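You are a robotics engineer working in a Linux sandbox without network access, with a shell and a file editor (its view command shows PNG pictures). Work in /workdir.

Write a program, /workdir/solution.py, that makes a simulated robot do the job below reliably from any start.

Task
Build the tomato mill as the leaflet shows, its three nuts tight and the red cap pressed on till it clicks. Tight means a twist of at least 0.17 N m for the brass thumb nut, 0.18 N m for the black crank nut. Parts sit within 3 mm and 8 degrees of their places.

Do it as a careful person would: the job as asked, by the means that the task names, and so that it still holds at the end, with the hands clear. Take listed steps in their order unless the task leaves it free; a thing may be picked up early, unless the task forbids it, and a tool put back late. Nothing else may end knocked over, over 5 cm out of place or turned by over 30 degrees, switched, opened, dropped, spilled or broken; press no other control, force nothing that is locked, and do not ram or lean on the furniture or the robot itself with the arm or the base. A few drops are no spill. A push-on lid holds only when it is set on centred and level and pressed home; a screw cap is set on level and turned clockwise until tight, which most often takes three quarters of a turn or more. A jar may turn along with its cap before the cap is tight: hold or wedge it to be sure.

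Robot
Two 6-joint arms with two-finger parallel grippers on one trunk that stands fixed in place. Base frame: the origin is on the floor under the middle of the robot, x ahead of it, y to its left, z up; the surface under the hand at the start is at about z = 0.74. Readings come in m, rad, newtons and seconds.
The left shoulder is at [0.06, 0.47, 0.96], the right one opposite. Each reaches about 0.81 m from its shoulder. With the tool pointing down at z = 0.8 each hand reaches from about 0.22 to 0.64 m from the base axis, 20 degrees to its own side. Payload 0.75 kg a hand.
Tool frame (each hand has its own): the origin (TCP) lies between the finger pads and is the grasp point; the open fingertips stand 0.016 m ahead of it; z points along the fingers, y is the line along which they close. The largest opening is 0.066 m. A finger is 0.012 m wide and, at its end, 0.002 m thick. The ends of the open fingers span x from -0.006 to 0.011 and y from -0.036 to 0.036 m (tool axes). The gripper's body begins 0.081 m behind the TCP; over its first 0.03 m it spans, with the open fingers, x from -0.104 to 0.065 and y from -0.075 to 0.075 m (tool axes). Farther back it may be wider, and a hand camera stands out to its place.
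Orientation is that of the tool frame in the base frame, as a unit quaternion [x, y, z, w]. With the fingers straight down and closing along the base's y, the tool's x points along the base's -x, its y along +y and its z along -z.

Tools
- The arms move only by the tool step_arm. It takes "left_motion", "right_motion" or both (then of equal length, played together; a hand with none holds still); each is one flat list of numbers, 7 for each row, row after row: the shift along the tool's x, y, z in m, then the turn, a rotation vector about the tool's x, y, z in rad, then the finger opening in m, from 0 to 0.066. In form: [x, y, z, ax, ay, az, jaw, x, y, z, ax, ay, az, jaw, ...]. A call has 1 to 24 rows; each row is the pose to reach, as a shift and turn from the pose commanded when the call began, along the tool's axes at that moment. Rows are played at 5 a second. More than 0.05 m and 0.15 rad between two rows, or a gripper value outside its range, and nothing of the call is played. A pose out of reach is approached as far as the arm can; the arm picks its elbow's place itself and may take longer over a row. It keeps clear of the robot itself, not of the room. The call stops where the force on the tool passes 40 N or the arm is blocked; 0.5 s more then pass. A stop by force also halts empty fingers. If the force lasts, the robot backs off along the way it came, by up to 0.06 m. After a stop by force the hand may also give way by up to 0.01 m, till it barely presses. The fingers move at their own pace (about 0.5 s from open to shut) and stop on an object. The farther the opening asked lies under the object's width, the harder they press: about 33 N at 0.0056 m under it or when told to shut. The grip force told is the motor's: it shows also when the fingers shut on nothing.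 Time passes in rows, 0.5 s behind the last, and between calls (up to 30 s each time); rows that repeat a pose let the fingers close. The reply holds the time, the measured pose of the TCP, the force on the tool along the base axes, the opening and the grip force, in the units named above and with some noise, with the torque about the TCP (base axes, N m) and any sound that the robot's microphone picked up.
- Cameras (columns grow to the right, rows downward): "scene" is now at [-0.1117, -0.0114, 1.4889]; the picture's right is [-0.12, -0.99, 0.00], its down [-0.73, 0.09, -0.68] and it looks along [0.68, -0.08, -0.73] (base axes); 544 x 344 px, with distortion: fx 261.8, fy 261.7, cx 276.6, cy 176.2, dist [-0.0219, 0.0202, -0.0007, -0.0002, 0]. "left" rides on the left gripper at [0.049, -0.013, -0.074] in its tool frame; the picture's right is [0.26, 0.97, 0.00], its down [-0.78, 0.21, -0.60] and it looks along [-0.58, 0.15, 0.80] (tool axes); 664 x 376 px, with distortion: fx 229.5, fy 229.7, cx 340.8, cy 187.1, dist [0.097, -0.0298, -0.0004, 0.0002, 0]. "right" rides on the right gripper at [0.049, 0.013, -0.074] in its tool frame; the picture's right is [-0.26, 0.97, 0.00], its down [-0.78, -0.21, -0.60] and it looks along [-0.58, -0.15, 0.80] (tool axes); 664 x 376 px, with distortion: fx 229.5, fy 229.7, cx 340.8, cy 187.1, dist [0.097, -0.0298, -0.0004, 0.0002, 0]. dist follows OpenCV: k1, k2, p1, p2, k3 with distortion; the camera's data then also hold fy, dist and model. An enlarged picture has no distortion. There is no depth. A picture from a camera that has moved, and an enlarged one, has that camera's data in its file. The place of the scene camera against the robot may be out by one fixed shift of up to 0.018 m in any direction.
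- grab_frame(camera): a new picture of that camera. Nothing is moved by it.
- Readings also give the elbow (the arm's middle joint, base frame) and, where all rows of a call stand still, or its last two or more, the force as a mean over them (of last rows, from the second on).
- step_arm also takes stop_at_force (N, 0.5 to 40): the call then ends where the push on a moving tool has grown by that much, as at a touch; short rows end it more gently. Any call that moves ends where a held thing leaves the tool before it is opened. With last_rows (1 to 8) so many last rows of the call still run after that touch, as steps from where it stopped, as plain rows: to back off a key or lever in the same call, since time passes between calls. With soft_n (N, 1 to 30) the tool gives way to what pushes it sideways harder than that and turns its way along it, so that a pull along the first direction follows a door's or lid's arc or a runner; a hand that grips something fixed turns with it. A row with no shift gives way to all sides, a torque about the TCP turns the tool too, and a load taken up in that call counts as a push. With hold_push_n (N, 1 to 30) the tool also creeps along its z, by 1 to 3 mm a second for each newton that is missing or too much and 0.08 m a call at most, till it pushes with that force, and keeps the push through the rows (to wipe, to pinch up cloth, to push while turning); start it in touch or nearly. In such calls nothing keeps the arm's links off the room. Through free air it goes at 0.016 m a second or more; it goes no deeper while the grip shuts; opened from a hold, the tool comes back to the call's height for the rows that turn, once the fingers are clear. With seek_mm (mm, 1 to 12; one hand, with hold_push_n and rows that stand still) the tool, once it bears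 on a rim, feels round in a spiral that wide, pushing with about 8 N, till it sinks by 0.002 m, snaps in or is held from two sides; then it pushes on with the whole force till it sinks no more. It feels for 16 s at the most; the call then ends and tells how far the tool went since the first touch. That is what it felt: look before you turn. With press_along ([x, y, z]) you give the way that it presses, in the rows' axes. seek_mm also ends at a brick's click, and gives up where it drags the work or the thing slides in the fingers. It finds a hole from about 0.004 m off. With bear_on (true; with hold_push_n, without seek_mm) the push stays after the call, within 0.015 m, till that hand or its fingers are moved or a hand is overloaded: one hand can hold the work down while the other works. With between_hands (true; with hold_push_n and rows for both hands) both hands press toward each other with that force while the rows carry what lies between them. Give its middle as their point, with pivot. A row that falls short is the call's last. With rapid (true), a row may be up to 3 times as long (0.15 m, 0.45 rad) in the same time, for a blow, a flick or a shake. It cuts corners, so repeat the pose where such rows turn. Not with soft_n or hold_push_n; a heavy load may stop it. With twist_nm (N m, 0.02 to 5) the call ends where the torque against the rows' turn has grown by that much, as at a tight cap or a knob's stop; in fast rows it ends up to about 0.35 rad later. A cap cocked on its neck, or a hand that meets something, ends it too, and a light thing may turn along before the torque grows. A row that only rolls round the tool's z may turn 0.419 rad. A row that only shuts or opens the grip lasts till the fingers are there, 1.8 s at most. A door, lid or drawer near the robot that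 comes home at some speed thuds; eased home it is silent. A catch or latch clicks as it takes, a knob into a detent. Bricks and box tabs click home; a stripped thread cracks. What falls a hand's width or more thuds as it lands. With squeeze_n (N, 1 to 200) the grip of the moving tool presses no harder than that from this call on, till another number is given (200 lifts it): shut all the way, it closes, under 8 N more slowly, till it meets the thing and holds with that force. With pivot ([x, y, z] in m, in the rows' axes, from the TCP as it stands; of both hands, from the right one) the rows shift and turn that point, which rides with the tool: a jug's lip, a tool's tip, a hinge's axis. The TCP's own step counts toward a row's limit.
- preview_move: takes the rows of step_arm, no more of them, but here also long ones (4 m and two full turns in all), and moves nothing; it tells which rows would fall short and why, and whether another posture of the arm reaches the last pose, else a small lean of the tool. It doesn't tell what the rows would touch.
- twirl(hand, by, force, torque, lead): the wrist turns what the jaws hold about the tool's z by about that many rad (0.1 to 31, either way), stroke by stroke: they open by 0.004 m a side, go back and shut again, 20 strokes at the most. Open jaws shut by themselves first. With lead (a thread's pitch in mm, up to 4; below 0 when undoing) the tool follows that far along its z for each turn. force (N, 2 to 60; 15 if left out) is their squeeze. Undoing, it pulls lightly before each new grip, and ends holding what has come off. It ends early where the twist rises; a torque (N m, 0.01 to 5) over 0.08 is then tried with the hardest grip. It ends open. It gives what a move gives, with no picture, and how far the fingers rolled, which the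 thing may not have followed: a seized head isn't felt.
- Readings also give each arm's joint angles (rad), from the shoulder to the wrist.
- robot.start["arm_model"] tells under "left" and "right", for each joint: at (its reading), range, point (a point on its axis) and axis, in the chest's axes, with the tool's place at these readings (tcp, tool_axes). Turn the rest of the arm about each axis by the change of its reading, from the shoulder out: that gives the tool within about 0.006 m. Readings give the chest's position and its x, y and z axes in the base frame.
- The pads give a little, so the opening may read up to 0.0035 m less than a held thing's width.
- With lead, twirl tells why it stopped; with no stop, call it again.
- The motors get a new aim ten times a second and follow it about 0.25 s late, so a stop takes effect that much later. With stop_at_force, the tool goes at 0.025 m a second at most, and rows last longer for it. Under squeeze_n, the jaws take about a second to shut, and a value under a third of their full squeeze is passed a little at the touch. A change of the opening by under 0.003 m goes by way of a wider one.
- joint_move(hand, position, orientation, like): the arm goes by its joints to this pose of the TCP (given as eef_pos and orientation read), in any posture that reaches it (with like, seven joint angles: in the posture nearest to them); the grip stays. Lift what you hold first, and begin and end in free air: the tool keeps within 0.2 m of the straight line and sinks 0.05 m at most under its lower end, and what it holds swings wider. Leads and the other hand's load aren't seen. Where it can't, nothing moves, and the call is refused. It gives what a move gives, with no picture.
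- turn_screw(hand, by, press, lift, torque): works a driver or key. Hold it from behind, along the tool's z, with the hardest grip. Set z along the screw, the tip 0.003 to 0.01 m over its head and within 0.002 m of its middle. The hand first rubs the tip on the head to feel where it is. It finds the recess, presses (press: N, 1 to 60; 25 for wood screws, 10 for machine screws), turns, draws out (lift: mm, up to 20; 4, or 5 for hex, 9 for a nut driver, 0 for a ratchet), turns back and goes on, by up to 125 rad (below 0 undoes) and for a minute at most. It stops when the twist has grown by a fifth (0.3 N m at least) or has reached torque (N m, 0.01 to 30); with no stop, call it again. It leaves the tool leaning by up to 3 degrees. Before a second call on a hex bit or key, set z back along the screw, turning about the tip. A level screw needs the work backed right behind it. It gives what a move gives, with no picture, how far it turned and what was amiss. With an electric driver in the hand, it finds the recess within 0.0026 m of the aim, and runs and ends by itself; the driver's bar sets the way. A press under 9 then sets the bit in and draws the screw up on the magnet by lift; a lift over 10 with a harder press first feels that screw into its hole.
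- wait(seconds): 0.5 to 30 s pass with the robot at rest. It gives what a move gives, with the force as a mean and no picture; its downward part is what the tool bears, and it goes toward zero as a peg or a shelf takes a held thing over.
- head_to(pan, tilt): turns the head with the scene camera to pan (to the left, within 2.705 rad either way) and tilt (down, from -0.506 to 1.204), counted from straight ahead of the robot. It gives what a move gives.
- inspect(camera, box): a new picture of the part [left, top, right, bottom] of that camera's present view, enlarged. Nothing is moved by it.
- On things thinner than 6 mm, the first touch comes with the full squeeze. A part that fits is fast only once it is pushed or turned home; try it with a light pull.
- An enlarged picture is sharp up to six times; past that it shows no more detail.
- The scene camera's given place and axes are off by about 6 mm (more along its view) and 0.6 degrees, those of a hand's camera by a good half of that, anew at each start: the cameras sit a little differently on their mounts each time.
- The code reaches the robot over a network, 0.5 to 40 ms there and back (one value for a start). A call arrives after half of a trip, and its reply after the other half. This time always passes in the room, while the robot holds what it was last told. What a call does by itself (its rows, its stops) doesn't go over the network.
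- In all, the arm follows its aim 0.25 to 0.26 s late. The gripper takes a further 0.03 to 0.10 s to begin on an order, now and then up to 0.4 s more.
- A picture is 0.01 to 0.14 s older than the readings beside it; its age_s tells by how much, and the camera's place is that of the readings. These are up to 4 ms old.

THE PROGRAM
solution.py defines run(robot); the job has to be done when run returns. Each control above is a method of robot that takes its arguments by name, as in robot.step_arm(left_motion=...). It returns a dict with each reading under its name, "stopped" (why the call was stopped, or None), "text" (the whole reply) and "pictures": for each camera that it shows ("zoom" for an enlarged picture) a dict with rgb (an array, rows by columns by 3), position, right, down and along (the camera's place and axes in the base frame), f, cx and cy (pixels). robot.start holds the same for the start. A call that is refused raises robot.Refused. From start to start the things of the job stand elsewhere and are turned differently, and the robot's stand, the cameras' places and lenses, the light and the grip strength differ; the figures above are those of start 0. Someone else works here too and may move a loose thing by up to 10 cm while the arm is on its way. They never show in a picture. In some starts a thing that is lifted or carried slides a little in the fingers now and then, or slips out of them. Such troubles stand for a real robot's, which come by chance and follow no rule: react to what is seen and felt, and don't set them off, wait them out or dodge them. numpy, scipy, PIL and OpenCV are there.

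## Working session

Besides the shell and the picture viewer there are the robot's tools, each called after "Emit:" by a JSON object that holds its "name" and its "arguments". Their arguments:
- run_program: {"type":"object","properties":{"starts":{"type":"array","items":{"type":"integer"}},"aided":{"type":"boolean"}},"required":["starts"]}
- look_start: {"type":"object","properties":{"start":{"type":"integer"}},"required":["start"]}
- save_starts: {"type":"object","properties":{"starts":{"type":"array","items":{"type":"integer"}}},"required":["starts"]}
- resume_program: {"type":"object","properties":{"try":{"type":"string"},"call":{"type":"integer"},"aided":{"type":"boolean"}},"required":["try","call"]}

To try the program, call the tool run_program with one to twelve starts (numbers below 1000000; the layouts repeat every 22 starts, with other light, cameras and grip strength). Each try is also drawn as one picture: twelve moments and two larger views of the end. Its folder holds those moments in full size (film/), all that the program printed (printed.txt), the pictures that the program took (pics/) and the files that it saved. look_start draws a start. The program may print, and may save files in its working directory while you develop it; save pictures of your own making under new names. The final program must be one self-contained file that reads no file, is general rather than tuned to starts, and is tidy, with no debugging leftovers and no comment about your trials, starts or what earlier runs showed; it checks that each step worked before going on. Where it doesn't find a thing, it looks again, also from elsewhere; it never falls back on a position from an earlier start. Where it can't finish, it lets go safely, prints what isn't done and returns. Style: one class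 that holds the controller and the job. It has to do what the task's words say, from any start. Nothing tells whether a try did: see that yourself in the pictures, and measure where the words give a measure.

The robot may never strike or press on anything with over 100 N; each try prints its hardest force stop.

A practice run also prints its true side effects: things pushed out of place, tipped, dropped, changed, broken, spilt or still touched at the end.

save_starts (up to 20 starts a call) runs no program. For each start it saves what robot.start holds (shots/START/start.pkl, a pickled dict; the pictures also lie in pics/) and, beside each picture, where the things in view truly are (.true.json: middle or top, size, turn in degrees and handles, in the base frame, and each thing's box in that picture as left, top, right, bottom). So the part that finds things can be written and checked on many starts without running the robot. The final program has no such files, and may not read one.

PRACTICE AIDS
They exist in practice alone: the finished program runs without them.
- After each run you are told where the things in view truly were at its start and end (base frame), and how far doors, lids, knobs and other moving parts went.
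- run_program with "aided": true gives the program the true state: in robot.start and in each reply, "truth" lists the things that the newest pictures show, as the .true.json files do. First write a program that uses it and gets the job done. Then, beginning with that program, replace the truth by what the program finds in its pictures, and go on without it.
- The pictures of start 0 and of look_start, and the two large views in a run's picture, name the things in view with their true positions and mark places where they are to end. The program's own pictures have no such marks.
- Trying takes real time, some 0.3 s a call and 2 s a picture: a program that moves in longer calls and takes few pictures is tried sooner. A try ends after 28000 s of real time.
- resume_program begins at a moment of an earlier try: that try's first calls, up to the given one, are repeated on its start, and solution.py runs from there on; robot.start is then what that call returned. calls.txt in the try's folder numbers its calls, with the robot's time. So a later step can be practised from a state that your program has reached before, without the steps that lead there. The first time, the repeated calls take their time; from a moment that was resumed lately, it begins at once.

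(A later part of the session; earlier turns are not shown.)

```bash
cd /workdir; cat src/m_job.py src/h_look.py
```

```text
    # ------------------------------------------------------------ the job

    def move_aside(self, part, site):
        """Moves a part to a better place on the table, if there is a way to."""
        _, plan, spot = self.choose_spot(part, site)
        if plan:
            part.visited.append(part.pose[:3, 3])
            self.pick(part, plan.hand, plan.grasp)
            self.put_down(plan.hand, spot, plan.grasp.opening)
        return plan is not None

    def drag_stand(self, site):
        """Pulls the stand some way toward a site by one of its posts."""
        stand = self.parts['stand']
        hand, grasp, by = self.choose_drag(site)
        self.park(OTHER[hand])
        self.take_hold(stand, hand, grasp)
        start, post = self.tool(hand), apply(stand.pose @ grasp.pose, PADS)
        for _ in range(3):
            path = self.line(hand, shift(by) @ start, 0.005)
            stopped = self.play(hand, path + path[-1:], push=self.pull * unit(by), learn=False)['stopped']
            self.relax(hand)
            moved = (self.tool(hand) - start)[:3, 3] * [1, 1, 0]
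            short = (by - moved) @ unit(by)
            self.pull = np.clip(self.pull + 500 * short * (not stopped), 10, 60)
            if stopped or short < 0.008:
                break
        self.set_jaw(hand, grasp.opening)
        # The far post stays about where it was.
        lever_arm = 2 * (post - stand.pose[:3, 3])
        turn = wrap(heading(lever_arm + moved) - heading(lever_arm))
        self.lay(stand, nudged(stand.pose, np.r_[moved, 0, 0, turn], post), 8)
        self.withdraw(hand)
        if not self.observe(self.snap(hand), stand):
            raise Astray(stand, 'is not where it was pulled to')

    def handy(self, part, site):
        plan = self.mounting(part, part.pose, site)
        return plan is not None and plan.cost < 8

    def share_out(self, site):
        """Settles who turns the black nut; the crank will point to the other hand. Gives the site so turned."""
        stand, (one, two) = self.parts['stand'], (part for part in self.parts.values() if part.kind == 'brass')
        self.worker = min(SIDE, key=lambda hand: max(norm((site[:3, 3] - shoulder(hand))[:2]), 0.54)
                          + 0.001 * norm(self.parts['black nut'].pose[:3, 3] - shoulder(hand)))
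        if site[1, 0] * SIDE[self.worker] < 0:
            site, stand.pose = site @ spin(np.pi), stand.pose @ spin(np.pi)
        # Each stud gets the brass nut that lies nearer to its side.
        if (one.pose - two.pose)[1, 3] * site[1, 0] < 0:
            one.pose, two.pose, one.slot, two.slot = two.pose, one.pose, two.slot, one.slot
        return site

    def make_room(self, site):
        """Moves aside what lies in the stand's way to a site, or could not be mounted from where it lies."""
        loose = [part for part in self.lying() if part.kind != 'stand']
        for _ in range(3):
            loose = [part for part in loose if self.in_the_way(part, site) or not self.handy(part, site)]
            for part in sorted(loose, key=lambda part: not self.in_the_way(part, site)):
                if len(part.visited) < 3:
                    self.move_aside(part, site)

    def lay_out(self):
        """Brings the stand within the arms' reach, and each part to where it can be mounted from."""
        stand = self.parts['stand']
        site = self.share_out(self.choose_site())
        for drags in range(10):
            off = max(norm((stand.pose - site) @ [s * STUD * MM, 0, 0, 1]) for s in (1, -1))
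            if workability(stand.pose) > 0.002 and off < 0.02 + 0.01 * drags:
                self.make_room(self.share_out(stand.pose))
                stand.mounted = True
                return
            if not drags or any(self.in_the_way(part, site) for part in self.lying() if part is not stand):
                self.make_room(site)
            self.drag_stand(site)
        raise Trouble('the stand does not come within reach')

    def fetch(self, part):
        """Takes a part in a grasp that it can be mounted with, by way of the table if need be."""
        site = self.parts['stand'].pose
        for moves in range(4):
            plan = self.mounting(part, part.pose, site)
            if plan and (plan.cost < 10 or moves):
                self.pick(part, plan.hand, plan.grasp)
                return plan
            if not self.move_aside(part, site):
                break
        raise Trouble('there is no way to bring the %s to the mill' % part.name)

    def fit_nut(self, part, hand, turn):
        """Screws on a held nut; against the black one the other hand holds the crank by its pin."""
        crank, other = self.parts['crank'], OTHER[hand]
        q = self.reachable(hand, self.over(hand, self.seat(part) @ turn, 0))
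        hold, rolls = self.choose_hold(hand, q) if part.kind == 'black' else (None, ROLLS[[0, -1]])
        self.insert(hand, self.approach(hand, turn @ spin(SIDE[hand] * q[5] - rolls[0] - 0.15)))
        if hold:
            self.take_hold(crank, other, hold)
        self.start_nut(hand, rolls)
        self.screw(part, hand, rolls)
        if hold:
            self.relax(other)
            self.set_jaw(other, hold.opening)
            self.withdraw(other)

    def mount(self, part):
        plan = self.fetch(part)
        hand = plan.hand
        if part.kind in ('brass', 'black'):
            self.fit_nut(part, hand, plan.turn)
        else:
            self.insert(hand, self.approach(hand, plan.turn))
            if part.kind == 'cap':
                self.press(hand)
            self.release(hand, plan.grasp.opening)
        self.withdraw(hand)
        if not self.sits(part):
            raise Trouble('the %s does not sit in its place' % part.name)
        part.mounted = True

    def back_off(self, hand):
        """Brings a hand into free air; what it still carries goes back onto the table."""
        arm = self.arms[hand]
        part = arm.held
        self.relax(hand)
        if part and arm.opening > 0.001:
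            if norm((part.pose - self.seat(part))[:2, 3]) < 0.02 and self.parts[SEATS[part.name].support].mounted:
                rise = SEATS[part.name].clear * MM - self.height(part)
                self.glide(hand, shift(max(rise, 0) * Z) @ self.tool(hand), 0.005)
            self.park(OTHER[hand])
            self.put_down(hand, part.source, arm.opening + 0.018)
        elif np.abs(arm.q - PARKED).max() > 0.1:
            if part:
                part.hand, part.pose, arm.held = None, None, None
            self.set_jaw(hand, arm.opening + 0.015 * (arm.jaw == 0))
            if self.clearance(hand, [arm.q], arm.opening, self.obstacles())[0] < 0.03:
                self.withdraw(hand)

    def persist(self, step, *args):
        """Does a step; after a trouble the hands get clear, what is lost is found, and the step begins anew."""
        astray = None
        for attempt in range(5):
            try:
                if attempt:
                    for hand in sorted(SIDE, key=lambda hand: bool(self.arms[hand].held)):
                        self.back_off(hand)
                for part in self.parts.values():
                    if part.pose is None or part is astray and not part.mounted:
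                        self.regain(part)
                return step(*args)
            except Trouble as trouble:
                print('Trouble:', trouble)
                astray, last = getattr(trouble, 'part', None), trouble
        raise last

    def build(self):
        self.survey()
        self.persist(self.lay_out)
        for name in SEATS:
            self.persist(self.mount, self.parts[name])
        for hand in SIDE:
            self.park(hand)
    # ------------------------------------------------------------ looking

    def middle(self, part):
        return middle_of(part.kind, part.pose)

    def screens_for(self, picture, part):
        """The picture's screens and the parts that may stand between its camera and this part."""
        eye, found = picture.eye[:3, 3], list(picture.screens)
        for other in self.parts.values():
            if other is not part and other.pose is not None and gap_to_line(
                    self.middle(other), eye, self.middle(part)) < girth(part.kind) + girth(other.kind):
                found.append((other.shape, other.pose))
        return found

    def observe(self, picture, part, slips=(0,)):
        """Measures a part in a picture and refines the estimate; None if too little of it can show.

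        slips: covariances, from the likeliest on, of what may have happened to the part unseen."""
        pivot = self.middle(part)
        H = self.sensitivity(picture, pivot, part)
        bodies, screens = [(part.shape, part.pose)], self.screens_for(picture, part)
        prior, enough = H @ self.covariance @ H.T + SHAPE_DOUBT, 14
        if np.trace(prior[:3, :3]) > (2.5 * MM) ** 2 or len(slips) > 1:
            enough = np.clip(0.25 * len(outline(picture, bodies, margin=-2000)[0]), 10, 60)
        if len(outline(picture, bodies, screens)[0]) < enough:
            return None
        prior += depth_doubt(part.kind, pivot - picture.eye[:3, 3])
        priors = [prior + H[:, part.slot] @ (slip + np.zeros((6, 6))) @ H[:, part.slot].T for slip in slips]
        fits = [match(picture, bodies, pivot, prior, screens) for prior in priors]
        surprise = np.array([found.move @ np.linalg.solve(prior, found.move) for found, prior in zip(fits, priors)])
        i = np.argmax([found.share for found in fits] - 0.003 * surprise - 0.03 * np.arange(len(fits)))
        if fits[i].share < LEAST_SHARE or surprise[i] > 30:
            return False
        self.covariance[part.slot, part.slot] += slips[i]
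        self.absorb(H, priors[i], fits[i])
        return True

    def observe_all(self, picture):
        for part in sorted(self.lying(), key=lambda part: -KINDS[part.kind].radius):
            self.observe(picture, part)

    def lock_on(self, picture):
        """Matches all parts as one, for a camera whose place is known only roughly."""
        pivot = on_plane(picture, picture.centre, TABLE)
        H = self.sensitivity(picture, pivot)
        prior, bodies = H @ self.covariance @ H.T + HEAD_DOUBT, [(part.shape, part.pose) for part in self.lying()]
        eye, fits = picture.eye, []
        for roll in (-0.09, -0.045, 0, 0.045, 0.09):
            turn = np.r_[0, 0, 0, roll * eye[:3, 2]]
            for score, by in slide(picture, [(shape, nudged(T, turn, pivot)) for shape, T in bodies], 90,
                                   picture.screens, 2):
                fits.append((score, turn + np.r_[eye[:3, :2] @ by * norm(pivot - eye[:3, 3]) / picture.f, 0, 0, 0]))
        fits = [fit([picture], bodies, pivot, prior, picture.screens, (20, 12, 8, 6, 4, 3), start)
                for _, start in sorted(fits, key=lambda pair: -pair[0])[:5]]
        found = max(fits, key=lambda found: found.share * found.count ** 0.3, default=None)
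        if found and found.share > 0.3:
            blunt = np.linalg.inv(np.linalg.inv(found.information) + spread(3, 3, 3, 0.7, 0.7, 0.7))
            self.absorb(H, prior, found._replace(information=blunt))
            return True
        return False

    def find_mount(self, hand, pictures):
        """Measures where a hand's camera sits against its fingers."""
        mount, bodies = camera_mount(hand), [(fingers(self.arms[hand].opening), np.eye(4))]
        for picture in pictures:
            picture.eye = mount
        prior, pivot = spread(3, 3, 3, 0.3, 0.3, 0.3), mount[:3, 3]
        starts = [np.r_[mount[:3, :3] @ np.r_[by * 0.09 / picture.f, depth], 0, 0, 0]
                  for picture in pictures[:3] for _, by in slide(picture, bodies, 25, count=1)
                  for depth in (-0.005, 0, 0.005)]
        best = max((fit(pictures, bodies, pivot, prior, (), (8, 6, 4, 3, 2), start) for start in starts),
                   key=lambda found: found.share)
        self.arms[hand].mount = inv(nudged(np.eye(4), best.move, pivot)) @ mount
        return best.share

    def tie(self, part, support, doubt):
        """Lets a part share the errors of the part that it sits on."""
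        A = lever(support.pose[:3, 3], part.pose[:3, 3])
        self.covariance[part.slot] = A @ self.covariance[support.slot]
        self.covariance[:, part.slot] = self.covariance[:, support.slot] @ A.T
        self.covariance[part.slot, part.slot] += doubt

    def lay(self, part, T, doubt):
        """Notes that a part stands on the table at about the pose T, give or take doubt (mm)."""
        part.pose = pose(rot_z(heading(T[:3, 0])), [*T[:2, 3], TABLE])
        self.forget(part.slot, spread(doubt, doubt, 0.2, 0.1, 0.1, min(doubt, 4) if KINDS[part.kind].turn else 0.1))

    def scan_table(self):
        """Enlarged head pictures that cover the table, sorted by colour, with the known parts struck out."""
        self.read(self.robot.head_to(pan=0.0, tilt=0.87))
        self.overview = self.snap('scene')
        pictures = [self.snap('scene', np.array([0.47, y, TABLE]), 0.22) for y in (0.36, 0.0, -0.38)]
        for picture in pictures:
            picture.screens += [(part.shape, part.pose) for part in self.lying()]
            sort_colours(picture)
        return pictures

    def discover(self, part, pictures):
        """Searches colour-sorted pictures for a part and takes it into the estimate."""
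        found = spot(pictures, part.kind)
        if found is None or found[2] < LEAST_SCORE:
            return False
        self.lay(part, found[0], 30)
        for picture in pictures:
            picture.unexplained &= ~covered(picture, [(part.shape, part.pose)])
        H = self.sensitivity(found[1], self.middle(part), part)
        self.absorb(H, H @ self.covariance @ H.T + SHAPE_DOUBT,
                    Fit(np.zeros(6), np.linalg.inv(spread(3, 3, 3, 2, 2, 2)), 1, 1))
        return True

    def survey(self):
        """Finds the parts with the head, then learns both arms' errors by looking at them from all over."""
        for hand in SIDE:
            self.follow(hand, [self.arms[hand].q, PARKED])
        tiles = self.scan_table()
        for part in sorted(self.parts.values(), key=lambda part: -KINDS[part.kind].radius):
            self.discover(part, tiles)
        pictures = []
        for hand, arm in self.arms.items():
            seen = []
            for place, *angles in SURVEY:
                self.follow(hand, [arm.q, self.joints(hand, pointing(hand, place * np.array([1, SIDE[hand], 1]), *angles))])
                seen.append(self.snap(hand))
            self.follow(hand, [arm.q, PARKED])
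            self.find_mount(hand, seen)
            locked = 0
            for picture in (seen[i] for i in (6, 3, 4, 5, 2, 1, 0)):
                locked += locked < 3 and self.lock_on(self.placed(picture))
                if locked:
                    self.observe_all(picture)
            pictures += seen
            self.loosen(hand)
        # A second pass, from the first one's result, is free of its errors of linearisation.
        for arm in self.arms.values():
            self.forget(arm.slot, np.diag(np.diag(ARM_DOUBT) * np.r_[[0.1] * 6, [1] * 18]))
        for part in self.lying():
            self.lay(part, part.pose, 3)
        for picture in pictures:
            self.observe_all(picture)
        sort_colours(self.placed(self.overview))
        self.furniture.append(leaflet_block(self.overview))

    def close_up(self, hand, part, margin=0.012):
        return self.snap(hand, self.middle(part), girth(part.kind) + margin)

    def look_at(self, hand, part, margin=0.012):
        """Measures a part in an enlarged picture of a hand's camera."""
        return self.observe(self.close_up(hand, part, margin), part)

    def regain(self, part):
        """Finds a part again, anywhere on the table."""
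        part.pose = None
        for hand in SIDE:
            self.park(hand)
        if not self.discover(part, self.scan_table()):
            raise Trouble('the %s is nowhere to be seen' % part.name)
```

```bash
cd /workdir; cat src/i_plan.py src/d_grasps.py
```

```text
    # ------------------------------------------------------------ planning

    def balls(self, hand, q, opening, load=None):
        """Balls (x, y, z, radius) that cover an arm from the elbow on, and a load given in the tool's frame."""
        finger = FINGER_BALLS + [0, opening / 2, 0, 0]
        balls = np.vstack([finger, finger * [1, -1, 1, 1], BODY_BALLS] + [load] * (load is not None))
        elbow, wrist = chain(hand, q)[2][2:4]
        return np.vstack([np.c_[apply(self.tool(hand, q), balls[:, :3]), balls[:, 3]],
                          np.c_[np.linspace(wrist, elbow, 7), np.full(7, 0.045)]])

    def obstacles(self, without=None, site=None):
        """Kind and pose of all parts but one; with a site, as they will be when that one's turn comes."""
        poses = {part.name: part.pose for part in self.parts.values() if part is not without and part.pose is not None}
        if site is not None:
            names = list(PARTS)
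            poses.update({name: site @ shift(built_place(name)) for name in names[:names.index(without.name)]
                          if not self.parts[name].mounted})
        return [(PARTS[name], T) for name, T in poses.items()]

    def clearance(self, hand, path, opening, obstacles, load=None, other=None):
        """For each posture of a path, the gap between the arm and the room, the obstacles and other balls."""
        balls = np.array([self.balls(hand, q, opening, load) for q in path])
        P, r = balls[..., :3].reshape(-1, 3), balls[..., 3].ravel()
        gap = np.min([distance(shape, P) for shape in self.furniture] + [P[:, 2] - TABLE], axis=0) - r
        for kind, T in obstacles:
            near = norm(P - middle_of(kind, T)) - r < girth(kind) + 0.04
            if near.any():
                gap[near] = np.minimum(gap[near], distance(SHAPES[kind], apply(inv(T), P[near])) - r[near])
        near = np.zeros(len(P), bool) if other is None else norm(P - other[-10, :3]) < 0.3
        if near.any():
            gap[near] = np.minimum(gap[near], (norm(P[near, None] - other[:, :3]) - other[:, 3]).min(axis=1) - r[near])
        return (gap * nimbleness(r)).reshape(len(path), -1).min(axis=1)

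    def route(self, hand, goal):
        """The corners of a clear way through joint space from where the arm is to the goal."""
        arm = self.arms[hand]
        load, other = None, self.balls(OTHER[hand], self.arms[OTHER[hand]].q, self.arms[OTHER[hand]].opening)
        if arm.held:
            load = part_balls(arm.held.shape)
            load[:, :3] = apply(arm.held.in_hand, load[:, :3])

        def raised(q, k):
            return q + k * (RAISED - q) * [0, 1, 1, 1, 1, 0]

        random = np.random.default_rng(0)
        options = [[]] + [[raised(arm.q, a), raised(goal, b)] for a, b in product((0.3, 0.6, 1.0), repeat=2)]
        options += [[raised(q, random.uniform(0, 1)) + random.normal(0, [0.15, 0.15, 0.15, 0.2, 0.3, 0.6])
                     for q in (arm.q, goal)] for _ in range(40)]
        best = np.inf, None
        for count, vias in enumerate(options):
            if best[0] < 0.2 + 0.03 * count:
                break
            corners = [arm.q] + [np.clip(q, JOINT_LOW, JOINT_HIGH) for q in vias] + [goal]
            path = [arm.q] + self.in_steps(hand, corners, 0.018)
            gaps = self.clearance(hand, path, arm.opening, self.obstacles(arm.held), load, other)
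            steps = np.arange(len(path))
            wanted = np.minimum(0.03, np.minimum(gaps[0] + 0.003 * steps, gaps[-1] + 0.003 * steps[::-1]))
            cost = 0.003 * len(path) + np.sum((np.maximum(wanted - gaps, 0) / 0.012) ** 2)
            if cost < best[0] and np.all(gaps > np.minimum(wanted, 0.012) - 0.006):
                best = cost, corners
        if best[1] is None:
            raise Trouble('the %s arm finds no clear way' % hand)
        return best[1]

    def ease(self, hand, places, ways, height):
        """Postures and their cost for each place of a part and each of the grasps ways.

        The hand has to come from the stand-off and to hold the part at the given height above its place."""
        T = places[..., None, :, :] @ np.array([grasp.pose for grasp in ways])
        T = np.stack([T, backed(T), shift(height * Z) @ T], axis=-3)
        offsets, flex, base, tip, _ = np.split(self.arms[hand].error, ERROR_GROUPS)
        paths = inverse(hand, shift(-base) @ T @ shift(-tip)) - offsets - flex * joint_loads(hand, RAISED)
        return paths, posture_cost(paths).max(axis=-1)

    def crowding(self, hand, path, opening, obstacles, kind, T):
        """The cost of the room that a hand lacks along a path that begins at a part with the pose T."""
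        gap = self.clearance(hand, path[:1], opening, [(kind, T)] + obstacles)[0]
        if gap > 0.003:
            gap = min(gap, self.clearance(hand, path[1:], opening, obstacles).min())
        return np.interp(gap, (0.003, 0.005, 0.007, 0.015), (12, 8, 1, 0)) if gap > 0.003 else np.inf

    def best_place(self, hand, grasp, kind, places, paths, costs, obstacles):
        """The cost and the pose of that one of a part's like poses at which a grasp works best."""
        least, place = np.inf, None
        for i in np.argsort(costs):
            if costs[i] < least - 0.1:
                cost = costs[i] + self.crowding(hand, paths[i], grasp.opening, obstacles, kind, places[i])
                least, place = (cost, places[i]) if cost < least else (least, place)
        return least, place

    def fitters(self, part):
        """The hands that may mount a part: one of them has to hold the crank against the black nut."""
        return [self.worker] if part.kind == 'black' else list(SIDE)

    def transfer(self, part, source, target, final, obstacles):
        """The best way for one hand to carry a part to a place on the table or, if final, in the mill; or None."""
        ways, period = [grasp for grasp in grasps(part.kind) if grasp.final or not final], KINDS[part.kind].turn
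        ends, options, best = (source @ spins(period), target @ spins(period * final)), [], None
        for hand in self.fitters(part) if final else SIDE:
            eased = (self.ease(hand, ends[0], ways, LIFT),
                     self.ease(hand, ends[1], ways, SEATS[part.name].clear * MM if final else LIFT))
            options += [(grasp.cost + sum(cost[:, i].min() for _, cost in eased), hand, grasp,
                         [(paths[:, i], cost[:, i]) for paths, cost in eased]) for i, grasp in enumerate(ways)]
        for hope, hand, grasp, eased in sorted(options, key=lambda option: option[0]):
            if hope >= (best.cost - 0.2 if best else np.inf):
                break
            second, end = self.best_place(hand, grasp, part.kind, ends[1], *eased[1], obstacles)
            if end is not None:
                first, start = self.best_place(hand, grasp, part.kind, ends[0], *eased[0], obstacles)
                if grasp.cost + first + second < (best.cost if best else np.inf):
                    best = Transfer(grasp.cost + first + second, hand,
                                    grasp._replace(pose=inv(source) @ start @ grasp.pose),
                                    inv(target) @ end @ inv(start) @ source)
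        return best

    def gap_to(self, part, a, b):
        """How far a part's footprint lies from the stretches between the points a and b."""
        points = np.linspace(*spine(part.kind, part.pose), 7)
        return np.min([gap_to_line(p, a, b) for p in points], axis=0) - KINDS[part.kind].half_width

    def stand_sweep(self, goals):
        """The stand's spine at some moments of its way to one or many goals."""
        now = self.parts['stand'].pose
        return [spine('stand', now + t * (goals - now)) for t in np.linspace(0, 1, 5)]

    def in_the_way(self, part, goals):
        """Whether a part lies where the stand has to pass, or too near its goal to be taken from there."""
        sweep = self.stand_sweep(goals)
        gaps = [self.gap_to(part, a, b) - KINDS['stand'].half_width for a, b in sweep]
        moves = norm(sweep[0][0] - sweep[-1][0]) + norm(sweep[0][1] - sweep[-1][1]) > 0.012
        return moves & (np.min(gaps, axis=0) < 0.012)

    def choose_site(self):
        """The pose for the stand, within the arms' reach from above, that takes the least work to get to."""
        now = self.parts['stand'].pose
        sites = np.array([shift([x, y, 0]) @ now @ spin(a) for x in np.arange(-26, 9) * 0.01
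                          for y in np.arange(-30, 31) * 0.01 for a in np.arange(-10, 11) * 0.1])
        sites = sites[(workability(sites) > 0.016) & (np.min(spine('stand', sites), axis=0)[:, 0] > 0.27)]
        work = sum(norm((sites - now) @ [s * STUD * MM, 0, 0, 1]) for s in (1, -1)) / 0.1
        moves = {}
        for part, name in product(self.lying(), SEATS):
            if name == part.name or part.kind == PARTS[name] == 'brass':
                gain = HAND * np.sin(min(0.6, max(grasp.tilt for grasp in grasps(part.kind) if grasp.final)))
                need = []
                for hand in SIDE:
                    serves = norm((sites @ np.r_[built_place(name), 1] - np.r_[shoulder(hand), 1])[:, :2]) < 0.54 + gain
                    far = norm((part.pose[:3, 3] - shoulder(hand))[:2])
                    need.append(np.where(serves, (far > 0.575 + gain) + 2.5 * (far > 0.72), 9))
                moves[part.name, name] = np.maximum(np.min(need, axis=0), self.in_the_way(part, sites))
        first, second = (name for name in SEATS if PARTS[name] == 'brass')
        work += sum(count for (name, _), count in moves.items() if PARTS[name] != 'brass')
        work += np.minimum(moves[first, first] + moves[second, second], moves[first, second] + moves[second, first])
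        return sites[work.argmin()]

    def mounting(self, part, source, site):
        """The best way to mount a part from a pose on the table, once its turn has come; or None."""
        goal = self.seat(part) if self.parts[SEATS[part.name].support].mounted else site @ shift(built_place(part.name))
        return self.transfer(part, source, goal, True, self.obstacles(part, site))

    def choose_spot(self, part, site):
        """A move to a free place on the table, from which the part can be mounted or at least passed on."""
        kind, seat = KINDS[part.kind], SEATS[part.name]
        radius = kind.radius + kind.middle
        spots = np.array([shift([x, y, TABLE]) for x in np.arange(0.215 + radius, 0.62, 0.025)
                          for y in np.arange(-0.6, 0.57, 0.025)])
        room = np.min([distance(shape, spots[:, :3, 3] + 0.01 * Z) for shape in self.furniture]
                      + [norm(spots[:, :2, 3] - p[:2]) + radius - 0.025 for p in [part.pose[:3, 3]] + part.visited]
                      + [gap_to_line(spots[:, :2, 3], *spine(other.kind, other.pose)) - KINDS[other.kind].half_width
                         for other in self.lying() if other is not part], axis=0) - radius
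        spots, room = spots[room > 0.012], room[room > 0.012]
        swept = np.min([gap_to_line(spots[:, :2, 3], a, b) for a, b in self.stand_sweep(site)], axis=0)
        swept = swept < KINDS['stand'].half_width + radius + 0.02
        ways, seats = grasps(part.kind), site @ shift(built_place(part.name)) @ spins(kind.turn)
        now, later = self.obstacles(part), self.obstacles(part, site)
        give, take, detour = [], [], []
        for hand in SIDE:
            there = self.ease(hand, spots[:, None] @ spins(np.pi / 4), ways, LIFT)[1].min(axis=1)
            there += [grasp.cost for grasp in ways]
            give.append((there + self.ease(hand, part.pose @ spins(kind.turn), ways, LIFT)[1].min(axis=0)).min(axis=1))
            paths, costs = self.ease(hand, seats, ways, seat.clear * MM)
            mount = [self.best_place(hand, grasp, part.kind, seats, paths[:, i], costs[:, i], later)[0]
                     if grasp.final and hand in self.fitters(part) else np.inf for i, grasp in enumerate(ways)]
            take.append((there + mount).min(axis=1) + np.where(swept, np.inf, 0))
            detour.append(10 + min(mount) + np.minimum(3 * there.min(axis=1), 10)
                          + 10 * norm(spots[:, :2, 3] - shoulder(hand)[:2]))
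        detour = np.min(detour, axis=0)
        extra = 2 * np.maximum(0, 1 - room / 0.04) + 2 * norm(spots[:, :2, 3] - part.pose[:2, 3])
        hope = np.min(give, axis=0) + np.minimum(np.min(take, axis=0), detour) + extra
        best, tried = (np.inf, None, None), []
        for i in np.argsort(hope):
            if hope[i] + 0.3 * len(tried) >= best[0] or len(tried) == 30:
                break
            if all(norm(spots[i, :3, 3] - other) > 0.03 for other in tried):
                tried.append(spots[i, :3, 3])
                first = self.transfer(part, part.pose, spots[i], False, now)
                if first:
                    second = not swept[i] and self.mounting(part, spots[i] @ first.turn, site)
                    cost = first.cost + (second.cost if second else detour[i]) + extra[i]
                    best = (cost, first, spots[i] @ first.turn) if cost < best[0] else best
        return best

    def choose_drag(self, site):
        """The best next pull on one of the stand's posts toward a site: hand, grasp and the shift."""
        stand, best = self.parts['stand'], (np.inf, None)
        for s in (1, -1):
            post = shift([s * STUD * MM, 0, 0])
            left = ((site - stand.pose) @ post)[:3, 3]
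            by = left * min(1.0, 0.1 / (norm(left) + 1e-9))
            ways = [Grasp(post @ pinch((0, 0, height), azimuth, tilt, depth=10), 0.0148, 0.036, tilt, False,
                          (height - 45) / 50 + (tilt - 0.75) ** 2)
                    for height in (50, 75) for azimuth in np.arange(24) * np.pi / 12 for tilt in (0.65, 0.8, 0.95)]
            places = np.array([shift(t * by) @ stand.pose for t in (0, 0.33, 0.67, 1.1)])
            for hand in SIDE:
                paths, costs = self.ease(hand, places, ways, 0)
                costs = costs.max(axis=0) + [grasp.cost for grasp in ways] - 8 * norm(left) / max(
                    norm((site - stand.pose) @ [k * STUD * MM, 0, 0, 1]) for k in (1, -1))
                for i in np.argsort(costs):
                    if costs[i] < best[0]:
                        cost = costs[i] + self.crowding(hand, np.vstack(paths[:, i, :2]), ways[i].opening,
                                                        self.obstacles(stand), 'stand', stand.pose)
                        best = (cost, (hand, ways[i], by)) if cost < best[0] else best
        if best[1] is None:
            raise Trouble('no hand can pull the stand')
        return best[1]

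    def swept(self, hand, q):
        """An arm's balls for each of the rolls through which it can turn a nut."""
        return np.array([self.balls(hand, np.r_[q[:5], SIDE[hand] * roll], NUT_OPENING) for roll in ROLLS])

    def choose_hold(self, worker, q):
        """A grasp on the crank's pin for the other hand, and the rolls that it leaves to the worker at q."""
        hand, crank, swept = OTHER[worker], self.parts['crank'], self.swept(worker, q)
        ways = [Grasp(pinch((PIN, 0, 28), azimuth, tilt, depth=10) @ spin(flip), 0.0089, 0.028, tilt, False, 0)
                for azimuth, tilt, flip in product(np.arange(36) * np.pi / 18, np.arange(0.8, 1.6, 0.12), (0, np.pi))]
        paths, costs = self.ease(hand, crank.pose, ways, 0)
        best = np.inf, None
        for i in np.argsort(costs):
            if costs[i] + 3 >= best[0]:
                break
            balls = np.vstack([self.balls(hand, posture, ways[i].opening) for posture in paths[i, :2]])
            gaps = (norm(swept[:, :, None, :3] - balls[:, :3]) - swept[..., 3:] - balls[:, 3]).min(axis=(1, 2))
            blocked = np.r_[-1, np.flatnonzero(gaps < 0.014), len(ROLLS)]
            k = np.diff(blocked).argmax()
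            free = ROLLS[blocked[k] + 1:blocked[k + 1]]
            if len(free) > 5:
                cost = costs[i] + 16 / np.ptp(free) + self.crowding(
                    hand, paths[i, :2], ways[i].opening, self.obstacles(crank), 'crank', crank.pose)
                best = (cost, (ways[i], free[[0, -1]])) if cost < best[0] else best
        return best[1]

    def choose_lookout(self, hand, part):
        """A posture from which a free hand's camera sees a part on the mill from the side."""
        worker, sight = OTHER[hand], unit(np.array([-0.42, -0.11 * SIDE[hand], 0.9]))
        aimed = pose(rot(unit(np.cross(sight, Z)) * angle(sight, Z))) @ shift(-self.arms[hand].mount[:3, 3])
        ways = list(product(np.arange(24) * np.pi / 12, (0.3, 0.45, 0.6), (0.25, 0.3, 0.35)))
        focus = self.seat(part)[:3, 3] + [0, 0, SEATS[part.name].entry * MM + KINDS[part.kind].height / 2 - 0.02]
        eyes = np.array([shift(focus) @ pose(rot_z(bearing) @ rot_y(np.pi / 2 + dip)) @ shift(-far * Z)
                         for bearing, dip, far in ways])
        postures = inverse(hand, eyes[:, None] @ spins(np.pi / 6) @ aimed)
        costs = posture_cost(postures) + np.array([[3 * dip + 10 * far] for _, dip, far in ways])
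        other = self.balls(worker, self.arms[worker].q, OPEN)
        if part.kind == 'brass':
            other = np.vstack([*self.swept(worker, self.arms[worker].q)[::2, 2 * len(FINGER_BALLS):], other])
        best = np.inf, None
        for i in np.argsort(costs.min(axis=1)):
            q, cost = postures[i, costs[i].argmin()], costs[i].min()
            if cost < best[0] and self.clearance(hand, [q], OPEN, self.obstacles(), other=other)[0] > 0.05:
                view = self.placed(SimpleNamespace(camera=worker, arms={worker: (self.arms[worker].q, self.arms[worker].opening)},
                                                   f=400, centre=np.zeros(2), size=np.zeros(2)))
                view.eye = eyes[i]
                shown, whole = (len(outline(view, [(part.shape, part.pose)], screens, margin=-2000)[0])
                                for screens in (self.screens_for(view, part), []))
                cost += 6 * (1 - shown / max(whole, 1))
                best = (cost, q) if cost < best[0] else best
        return best[1]

# ---------------------------------------------------------------- grasps

# pose: the tool in the part's frame; final: good enough to mount the part with, not just to move it.
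Grasp = namedtuple('Grasp', 'pose width opening tilt final cost')
Transfer = namedtuple('Transfer', 'cost hand grasp turn')
TILTS = (0.0, 0.15, 0.3, 0.45, 0.6, 0.7, 0.8, 0.9, 1.0, 1.1, -0.2)
EASY_MARGINS = np.array([0.2, 0.2, 0.45, 0.5, 0.53, 0.6, 0.2, 0.2, 0.3, 0.5, 0.15, 0.6])
LEAST_MARGINS = np.tile([0.06, 0.02, 0.05, 0.1, 0.04, 0.08], 2)
STAND_OFF, LIFT = 0.055, 0.04


def pinch(point, azimuth, tilt, lean=0.0, depth=6.0, floor=1.5):
    """The tool's pose with its pads on a point (mm) at depth behind the tips, and the tips above floor."""
    R = rot_z(azimuth) @ rot_x(lean) @ rot_y(np.pi - tilt)
    p = np.array(point, float) - R @ [np.clip(8 * abs(tilt), 0, 3), 0, 16 - depth]
    lowest = min((p + R @ [x, 0, 16])[2] for x in (-1, 8.6))
    return pose(R, (p + max(0.0, floor - lowest) * Z) * MM)


def grasps(kind):
    """The ways to take a part that stands upright."""
    found = []

    def add(point, width, azimuths=(0.0,), steepest=0.8, room=18, cost=0.0, **how):
        for azimuth, tilt in product(azimuths, TILTS):
            found.append(Grasp(pinch(rot_z(azimuth) @ point if 'lean' in how else point, azimuth, tilt, **how),
                               width * MM, (width + room) * MM, tilt, abs(tilt) <= steepest, cost + 1.5 * tilt ** 2))

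    if kind == 'bowl':
        for s in (1, -1):
            add((0, 56.5 * s, 43), 4, room=26, lean=-0.29 * s, depth=8)
    elif kind == 'hopper':
        for s, azimuth in product((1, -1), (-0.6, -0.3, 0.0, 0.3, 0.6)):
            add((0, 68.2 * s, 56), 3, [azimuth], room=26, cost=azimuth ** 2, lean=-0.38 * s, depth=9)
    elif kind == 'sieve':
        add((0, 0, 13), 16, steepest=0.3, depth=7, floor=5)
    elif kind == 'rotor':
        add((0, 0, 60), 10.8, np.arange(6) * np.pi / 12, depth=9)
    elif kind == 'bridge':
        for x in (-40, 0, 25, 60):
            add((x, 0, 5), 24, cost=((x - 25) / 60) ** 2, depth=4)
        for lean in (-0.12, 0.12):
            add((0, 0, 7), 24, steepest=-1, cost=2.0, lean=lean, depth=4)
    elif kind == 'crank':
        add((24, 0, 5), 20, [np.pi], depth=4)
        add((28, 0, 5), 20, [0.0], cost=0.5, depth=4)
        add((PIN, 0, 32), 8.9, np.arange(24) * np.pi / 12, cost=2.0, depth=8)
    elif kind == 'grip':
        add((0, 0, 21), 25, depth=8)
        add((0, 0, 29), 24, steepest=-1, cost=1.0, depth=5)
    elif kind == 'cap':
        add((0, 0, 8), 17.3, steepest=0.45, floor=2.5)
    else:
        add((0, 0, 8.8), 24.9 if kind == 'brass' else 27.5, steepest=0, floor=2.5)
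    return found


def backed(T, far=STAND_OFF):
    """Where one or many tool poses are come to from: back along the fingers, or more steeply if they slant much."""
    back = -T[..., :3, 2]
    rise = np.clip((0.8 - back[..., 2:]) * 6, 0, 1.2) * (back[..., 2:] > 0.45)
    moved = np.array(T)
    moved[..., :3, 3] += far * unit(back + rise * Z)
    return moved


def finger_balls():
    """Balls (x, y, z, radius in mm) that fill one finger, counted from its pad."""
    balls = []
    for t, count in ((0.025, 3), (0.12, 3), (0.24, 3), (0.38, 3), (0.56, 3), (0.8, 3), (1.1, 2), (1.4, 2)):
        r = 0.8 + 10.1 * t
        balls += [(x, 1.0 + 15.9 * t, 16 - 60 * t, r) for x in np.linspace(r - 1 - 21.5 * t, 8.6 + 12.2 * t - r, count)]
    return np.array(balls)


FINGER_BALLS = finger_balls() * MM
BODY_BALLS = np.array([(x, y, -97, 16) for x in (-21, 6) for y in np.linspace(-61, 61, 7)]
                      + [(x, 0, z, 26) for x in (-42, -62, -82) for z in (-102, -130)]
                      + [(46, y, z, 23) for y in (-16, 16) for z in (-90, -112)]
                      + [(0, 0, z, 42) for z in (-135, -165, -200)]) * MM
DECK = block([(x, y, z) for x in (-300, 175) for y in (-700, 700) for z in (0, 833)])


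def nimbleness(radius):
    """The gaps round the fingertips' small balls count for more: they are led more closely."""
    return np.clip(6 * MM / radius, 1, 5)


def part_balls(shape):
    points = edges(shape, np.array([9.0, 0, 0]), 0.014)[0]
    return np.c_[points, np.full(len(points), 6 * MM)]


def posture_cost(q):
    """Grows as an arm stretches, folds, or nears a joint's limit or the wrist's singularity."""
    margins = np.concatenate([q - JOINT_LOW, JOINT_HIGH - q], axis=-1)
    cost = 2.0 * np.sum(np.clip(1 - margins / EASY_MARGINS, 0, 1) ** 2, axis=-1)
    cost += 0.15 * q[..., 3] ** 2 + 0.03 * q[..., 5] ** 2 + 6 * np.clip(2 - (margins / LEAST_MARGINS).min(axis=-1), 0, 1)
    return np.where(np.all(margins > LEAST_MARGINS, axis=-1), cost, np.inf)


def spine(kind, T):
    """The ends of the line along a part's footprint; the footprint lies within half_width of it."""
    kind = KINDS[kind]
    return [(T @ [kind.middle + s * (kind.radius - kind.half_width), 0, 0, 1])[..., :2] for s in (1, -1)]


def middle_of(kind, T):
    return apply(T, [KINDS[kind].middle, 0, KINDS[kind].height / 2])


def girth(kind):
    return np.hypot(KINDS[kind].radius, KINDS[kind].height / 2)


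def depth_doubt(kind, ray):
    """A part that is a little larger than its model looks nearer; ray leads from the camera to it."""
    along = np.r_[ray * 0.25 * MM / girth(kind), 0, 0, 0]
    return np.outer(along, along)


def spins(period):
    """Turns about z in steps of period, or all round if that is 0."""
    return np.array([spin(a) for a in np.arange(0, 2 * np.pi - 1e-6, period or np.pi / 18)])
```

```bash
cd /workdir; cat dev/wrap.py; cat src/f_find.py
```

```text
"""Development wrapper: traces, overlays, checkpoints."""
import sys,pickle,time,functools,traceback,os,glob
sys.path.insert(0,'/workdir/dev')
from data import *
class Proxy:
    def __init__(s,robot,n=0): s.r=robot; s.n=n; s.start=robot.start; s.Refused=robot.Refused; s.clock=0; s.last=None; s.truth={}; s.heard=None
    def __getattr__(s,name):
        f=getattr(s.r,name)
        def call(**k):
            s.n+=1; r=f(**k); s.last=r; s.clock=r.get('clock',s.clock)
            if r.get('truth'): s.truth=r['truth']
            if s.heard: s.heard(name,k,r)
            return r
        return call
def fmt(x):
    if isinstance(x,SimpleNamespace): return getattr(x,'name',getattr(x,'camera','ns'))
    if isinstance(x,np.ndarray): return str((x[:3,3]*1000).round(1)) if x.shape==(4,4) else str(x.round(3)) if x.size<8 else 'arr'
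    if isinstance(x,Grasp): return 'G(tilt %.2f)'%x.tilt
    if isinstance(x,Transfer): return 'T(%.1f %s %s)'%(x.cost,x.hand,fmt(x.grasp))
    if isinstance(x,float): return '%.4f'%x
    if callable(x) or isinstance(x,(list,tuple)): return '.'
    return str(x)
def mmdeg(x): return np.r_[x[:3]*1000,np.degrees(x[3:])].round(1)
TRACED='survey lay_out move_aside drag_stand fetch mount pick put_down approach insert regain screw start_nut press back_off'.split()
SAVED='survey lay_out fetch mount'.split()
class Dev(MillBuilder):
    overlays=True; verbose=True
    def setup(s):
        s.trace=[]; s.out=open('log.txt','a'); s.depth=0; s.quiet=False; s.robot.heard=s.heard; os.makedirs('ov',exist_ok=True)
    def heard(s,name,k,r):
        if name=='inspect': return
        extra=[l for l in r['text'].split('\n') if l and not l.startswith(('left','right','chest','head','clock','truth','stops so'))]
        if r.get('stopped') or extra: s.log('!',' / '.join(extra)[:300],[a for a in r if not a.startswith(('left','right','chest','head','clock','truth','stop','text','pictures'))])
        s.trace.append((s.robot.n,{a:b for a,b in k.items() if 'motion' not in a},{h:s.arms[h].aim for h in SIDE},{a:b for a,b in r.items() if a not in('text','pictures','truth')}))
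    def log(s,*a): print('%4d %6.1f'%(s.robot.n,s.robot.clock),'  '*s.depth+' '.join(str(x) for x in a),file=s.out,flush=True)
    def save(s,label,**extra):
        d={k:v for k,v in vars(s).items() if k not in('robot','out','lenses','pending','trace')}
        d['lenses']={c:{k:v for k,v in L.items()} for c,L in s.lenses.items()}
        pickle.dump((d,extra),open('ck_%04d_%s.pkl'%(s.robot.n,label.replace(' ','_')),'wb'))
    def flush(s):
        p=getattr(s,'pending',None); s.pending=None
        if p and s.overlays and not s.quiet and p.tried:
            s.placed(p); im=cv2.resize(p.rgb[:,:,::-1],None,fx=1.5,fy=1.5,interpolation=cv2.INTER_CUBIC)
            for part,ok in p.tried:
                if part.pose is not None: draw(p,[(part.shape,part.pose)],s.screens_for(p,part),scale=1.5,im=im,pixels=6,colour=((0,255,255) if part.hand else (255,255,0)) if ok else (0,0,255))
            cv2.imwrite('ov/%04d_%s.jpg'%(p.n,p.camera),im,[cv2.IMWRITE_JPEG_QUALITY,88])
            s.log('see',p.camera[0],'; '.join(p.notes))
    def snap(s,*a):
        s.flush(); p=super().snap(*a); p.tried=[]; p.notes=[]; p.n=s.robot.n; s.pending=p; return p
    def read(s,reply):
        s.flush(); return super().read(reply)
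    def absorb(s,H,prior,found):
        s.found=found; super().absorb(H,prior,found)
    def observe(s,picture,part,*a):
        s.found=None; old=mill.match; got=[]
        def spy(*a,**k): got.append(old(*a,**k)); return got[-1]
        mill.match=spy
        try: r=super().observe(picture,part,*a)
        finally: mill.match=old
        if got and not s.quiet:
            f=s.found or max(got,key=lambda g:g.share); picture.tried.append((part,r)); mv=mmdeg(f.move)
            picture.notes.append('%s%s%s %.2f/%d %s'%('' if r else 'NO ',part.kind,'*%d'%[g is f for g in got].index(True) if len(got)>1 else '',f.share,f.count,' '.join('%g'%v for v in mv) if np.abs(mv).max()>0.75 else ''))
        return r
    def settle(s,hand,goal,slack,points=(PADS,)):
        n=s.robot.n; r=super().settle(hand,goal,slack,points); T=s.tool(hand)
        s.log('settle',s.robot.n-n,mmdeg(np.r_[np.mean(apply(T,points)-apply(goal,points),axis=0),twist(goal,T)[3:]])); return r
    def survey(s):
        s.quiet=True; super().survey(); s.quiet=False
    def offs(s,p):
        T=p.pose; G=s.seat(p); return 'off %s tilt %.1f yaw %.1f'%(((T-G)[:3,3]*1000).round(1),np.degrees(angle(T[:3,2],Z)),np.degrees(wrap(heading(T[:3,0])-heading(G[:3,0]),np.pi/2)))
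    def sits(s,p):
        r=super().sits(p); s.flush(); s.log('SITS' if r else 'NOT SITS',p.name,s.offs(p)); return r
    def roll(s,hand,to,jaw,*a,**k):
        q=s.arms[hand].q[5]; r=super().roll(hand,to,jaw,*a,**k); A=s.arms[hand]
        if jaw==0: s.log('roll %.2f'%(SIDE[hand]*(A.q[5]-q)),k,'lag %.3f twist %.2f'%(A.aim[5]-A.q[5],A.twist),s.state(hand),[s.offs(p) for p in s.parts.values() if p.kind in('brass','black') and not p.mounted and p.pose is not None and p.pose[2,3]>0.85])
        return r
    def play(s,hand,path,push=np.zeros(3),**k):
        r=super().play(hand,path,push,**k)
        if norm(push)>3: s.log('push %.0f'%norm(push),'short',mmdeg(twist(s.tool(hand),s.tool(hand,path[-1])))[:3],s.state(hand))
        return r
    def send(s,hand,aims,**k):
        r=super().send(hand,aims,**k)
        if getattr(s,'pressing',0): s.log(s.state(hand))
        return r
    def press(s,hand):
        s.pressing=1; r=super().press(hand); s.pressing=0; return r
    def state(s,hand):
        a=s.arms[hand]; t=''
        if a.held and a.held.name in SEATS and s.parts[SEATS[a.held.name].support].mounted: t=s.offs(a.held)
        return t+' F %s w %.1f'%(a.force.round(1),a.opening*1000)
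    def steer(s,hand,goals,points,step=np.zeros(6)):
        r=super().steer(hand,goals,points,step); p=s.arms[hand].held
        if p: T=p.pose; G=s.seat(p); s.trail=getattr(s,'trail',[])+['%s%.1f,%.1f,%.1f|%.0f'%('W' if len(goals)>1 else 'v' if step.any() else '',*((T-G)[:3,3]*1000),s.arms[hand].force[2])]
        return r
    def sink(s,hand,*a,**k):
        s.trail=['sink '+s.state(hand)+' ::']
        try: super().sink(hand,*a,**k)
        finally: s.log(' '.join(s.trail),'::',s.state(hand))
    def look_at_seat(s,hand,whole):
        super().look_at_seat(hand,whole); s.flush(); s.log('seen',s.state(hand))
    def finish(s):
        s.flush(); pickle.dump(s.trace,open('trace.pkl','wb')); s.log('END cpu %.0f'%time.process_time())
def traced(name):
    f=getattr(Dev,name,None)
    if f is None: return
    def g(s,*a,**k):
        s.flush(); s.log(name,*[fmt(x) for x in a if name not in('sink','feel_round') or isinstance(x,float)]); s.depth+=1; t=time.process_time()
        try: r=f(s,*a,**k)
        except Trouble as e:
            if not getattr(e,'told',0): s.log('TROUBLE',type(e).__name__,e); e.told=1
            raise
        finally: s.flush(); s.depth-=1
        if r is not None and not isinstance(r,np.ndarray): s.log('->',fmt(r))
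        if name in SAVED: s._pic=None; s.save(name+''.join('_'+x.name for x in a if isinstance(x,SimpleNamespace)),result=r if isinstance(r,Transfer) else None,args=[x for x in a if isinstance(x,(str,np.ndarray))])
        return r
    setattr(Dev,name,g)
for n in TRACED: traced(n)
def begin(robot,ck=None):
    if ck:
        f=glob.glob('/workdir/runs/'+ck+'*')[-1]; d,extra=pickle.load(open(f,'rb')); m=Dev.__new__(Dev); vars(m).update(d); m.robot=Proxy(robot,int(f.split('ck_')[1][:4])); m.extra=extra
        for p in m.parts.values(): p.shape=SHAPES[p.kind]; vars(p).setdefault('hand',None)
    else: m=Dev(Proxy(robot))
    m.setup(); return m
# ---------------------------------------------------------------- finding things on the table

def ground(picture, stride=1):
    """The point of the table's plane behind each pixel."""
    v, u = np.indices(picture.size[::-1])[:, ::stride, ::stride]
    return on_plane(picture, np.dstack([u, v]), TABLE)


def over_table(P):
    return np.all((P[..., :2] > TABLE_AREA[0]) & (P[..., :2] < TABLE_AREA[1]), axis=-1)


def covered(picture, bodies):
    """The pixels in and right beside the bodies."""
    P = ground(picture, 3)
    mask = np.zeros(P.shape[:2], bool)
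    for shape, T in bodies:
        mask |= hidden(shape, apply(inv(T), P.reshape(-1, 3) - MM * Z), apply(inv(T), picture.eye[:3, 3]),
                       -MM).reshape(mask.shape)
    mask = cv2.dilate(mask.astype(np.uint8), np.ones((3, 3), np.uint8))
    return cv2.resize(mask, None, fx=3, fy=3, interpolation=cv2.INTER_NEAREST)[:picture.size[1], :picture.size[0]] > 0


def sort_colours(picture):
    """Gives a picture a mask for each colour, and one of the table's pixels that nothing known explains."""
    picture.unexplained = over_table(ground(picture)) & ~covered(picture, picture.screens)
    log = np.log(cv2.GaussianBlur(picture.rgb.astype(np.float32), (0, 0), 1.0) + 8)
    log -= np.median(log[picture.unexplained], axis=0) if picture.unexplained.any() else 0
    tints = (log[..., 0] - log[..., 1], log[..., 2] - log[..., 1], log[..., 1])
    picture.colours = {name: np.all([(low < tint) & (tint < high) for tint, (low, high) in zip(tints, ranges)], axis=0)
                       for name, ranges in COLOURS.items()}


def patches(pictures, kind):
    """Places where a part's colour gathers, the strongest first."""
    found = []
    for picture in pictures:
        scale = picture.f / project(picture, on_plane(picture, picture.size / 2, TABLE))[1]
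        mask = (picture.colours[kind.colour] & picture.unexplained).astype(np.float32)
        width = max(1.5, 0.22 * kind.radius * scale)
        density, around = (cv2.GaussianBlur(cv2.pyrDown(mask), (0, 0), k * width) for k in (1, 2.5))
        density -= around * (2.0 if kind.radius < 0.02 else 0.0)
        for v, u in np.argwhere((density > 0.025) & (density >= cv2.dilate(density, np.ones((5, 5), np.uint8)))):
            uv = 2.0 * np.array([u, v])
            room = min(*uv, *(picture.size - uv)) / (kind.radius * scale + 10)
            found.append((density[v, u] * min(room, 1), picture, on_plane(picture, uv, TABLE + 0.015)))
    return sorted(found, key=lambda patch: -patch[0])


def sweep(picture, shape, kind, point, rest):
    """The best pose near a point, and its score, for a part that lies on the table in the given way."""
    period = kind.turn if rest[2, 2] > 0.99 else 2 * np.pi
    best = 0.0, None
    reach = int((0.6 * kind.radius + 0.5 * min(kind.height, 0.05) + 0.006) * picture.f / project(picture, point)[1])
    for yaw in np.arange(0, period, 0.12 if kind.radius > 0.1 else 0.2) if period else [0.0]:
        T = shift([*point[:2], TABLE]) @ spin(yaw) @ rest @ shift(-kind.middle * X)
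        for score, by in slide(picture, [(shape, T)], min(reach, 120), picture.screens, 1):
            if score > best[0]:
                middle = np.r_[point[:2], TABLE + kind.height / 3]
                best = score, shift(on_plane(picture, project(picture, middle)[0] + by, middle[2]) - middle) @ T
    return best


def spot(pictures, name, rest=np.eye(4)):
    """Looks for a kind of part in colour-sorted pictures; gives its pose, the picture and a score, or None."""
    shape, kind = SHAPES[name], KINDS[name]
    tried, best = [], None
    for _, picture, point in patches(pictures, kind):
        if len(tried) == 10 or any(norm(point - other) < 0.4 * kind.radius + 0.004 for other in tried):
            continue
        tried.append(point)
        T = sweep(picture, shape, kind, point, rest)[1]
        if T is None:
            continue
        for prior in spread(8, 8, 0.3, 0.3, 0.3, 6), spread(3, 3, 0.3, 0.3, 0.3, 3):
            T = max((nudged(T, np.r_[0, 0, 0, 0, 0, a]) for a in np.arange(-16, 17) * 0.035 if kind.turn or not a),
                    key=lambda turned: agreement(picture, [(shape, turned)], picture.screens))
            T = nudged(T, match(picture, [(shape, T)], T[:3, 3], prior, picture.screens, 1).move)
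        score = agreement(picture, [(shape, T)], picture.screens)
        whole = len(outline(picture, [(shape, T)], margin=-1000)[0])
        score *= min(1.0, 1.3 * len(outline(picture, [(shape, T)], picture.screens)[0]) / max(whole, 1))
        if best is None or score > best[2]:
            best = T, picture, score
        if score > 0.5:
            break
    return best


def leaflet_block(picture):
    """The standing leaflet as an obstacle: a slab behind the lower edge of the white patch at the back."""
    P = ground(picture)
    white = picture.colours['white'] & (P[..., 0] > 0.62) & (P[..., 0] < 1.1) & (np.abs(P[..., 1]) < 0.75)
    white = cv2.morphologyEx(white.astype(np.uint8), cv2.MORPH_CLOSE, np.ones((5, 5), np.uint8))
    count, labels, stats, _ = cv2.connectedComponentsWithStats(cv2.morphologyEx(white, cv2.MORPH_OPEN, np.ones((7, 7))))
    ends = np.array([[0.71, -0.7], [0.71, 0.7]])
    if count > 1:
        sheet = labels == 1 + stats[1:, cv2.CC_STAT_AREA].argmax()
        hull = cv2.convexHull(P[sheet][:, :2].astype(np.float32))[:, 0]
        hull = cv2.approxPolyDP(hull, 0.012, True)[:, 0]
        sides = [np.array(side) for side in zip(hull, np.roll(hull, 1, axis=0)) if abs(side[0][1] - side[1][1]) > 0.2]
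        ends = min(sides, key=lambda side: side[:, 0].mean(), default=ends)
    along = unit(ends[1] - ends[0])
    ends = ends + np.outer([-0.02, 0.02], along)
    corners = np.vstack([ends - [0.005, 0], ends + [0.1, 0]]) / MM
    return block(np.vstack([at_height(corners, TABLE / MM), at_height(corners + [50, 0], TABLE / MM + 280)]))
```

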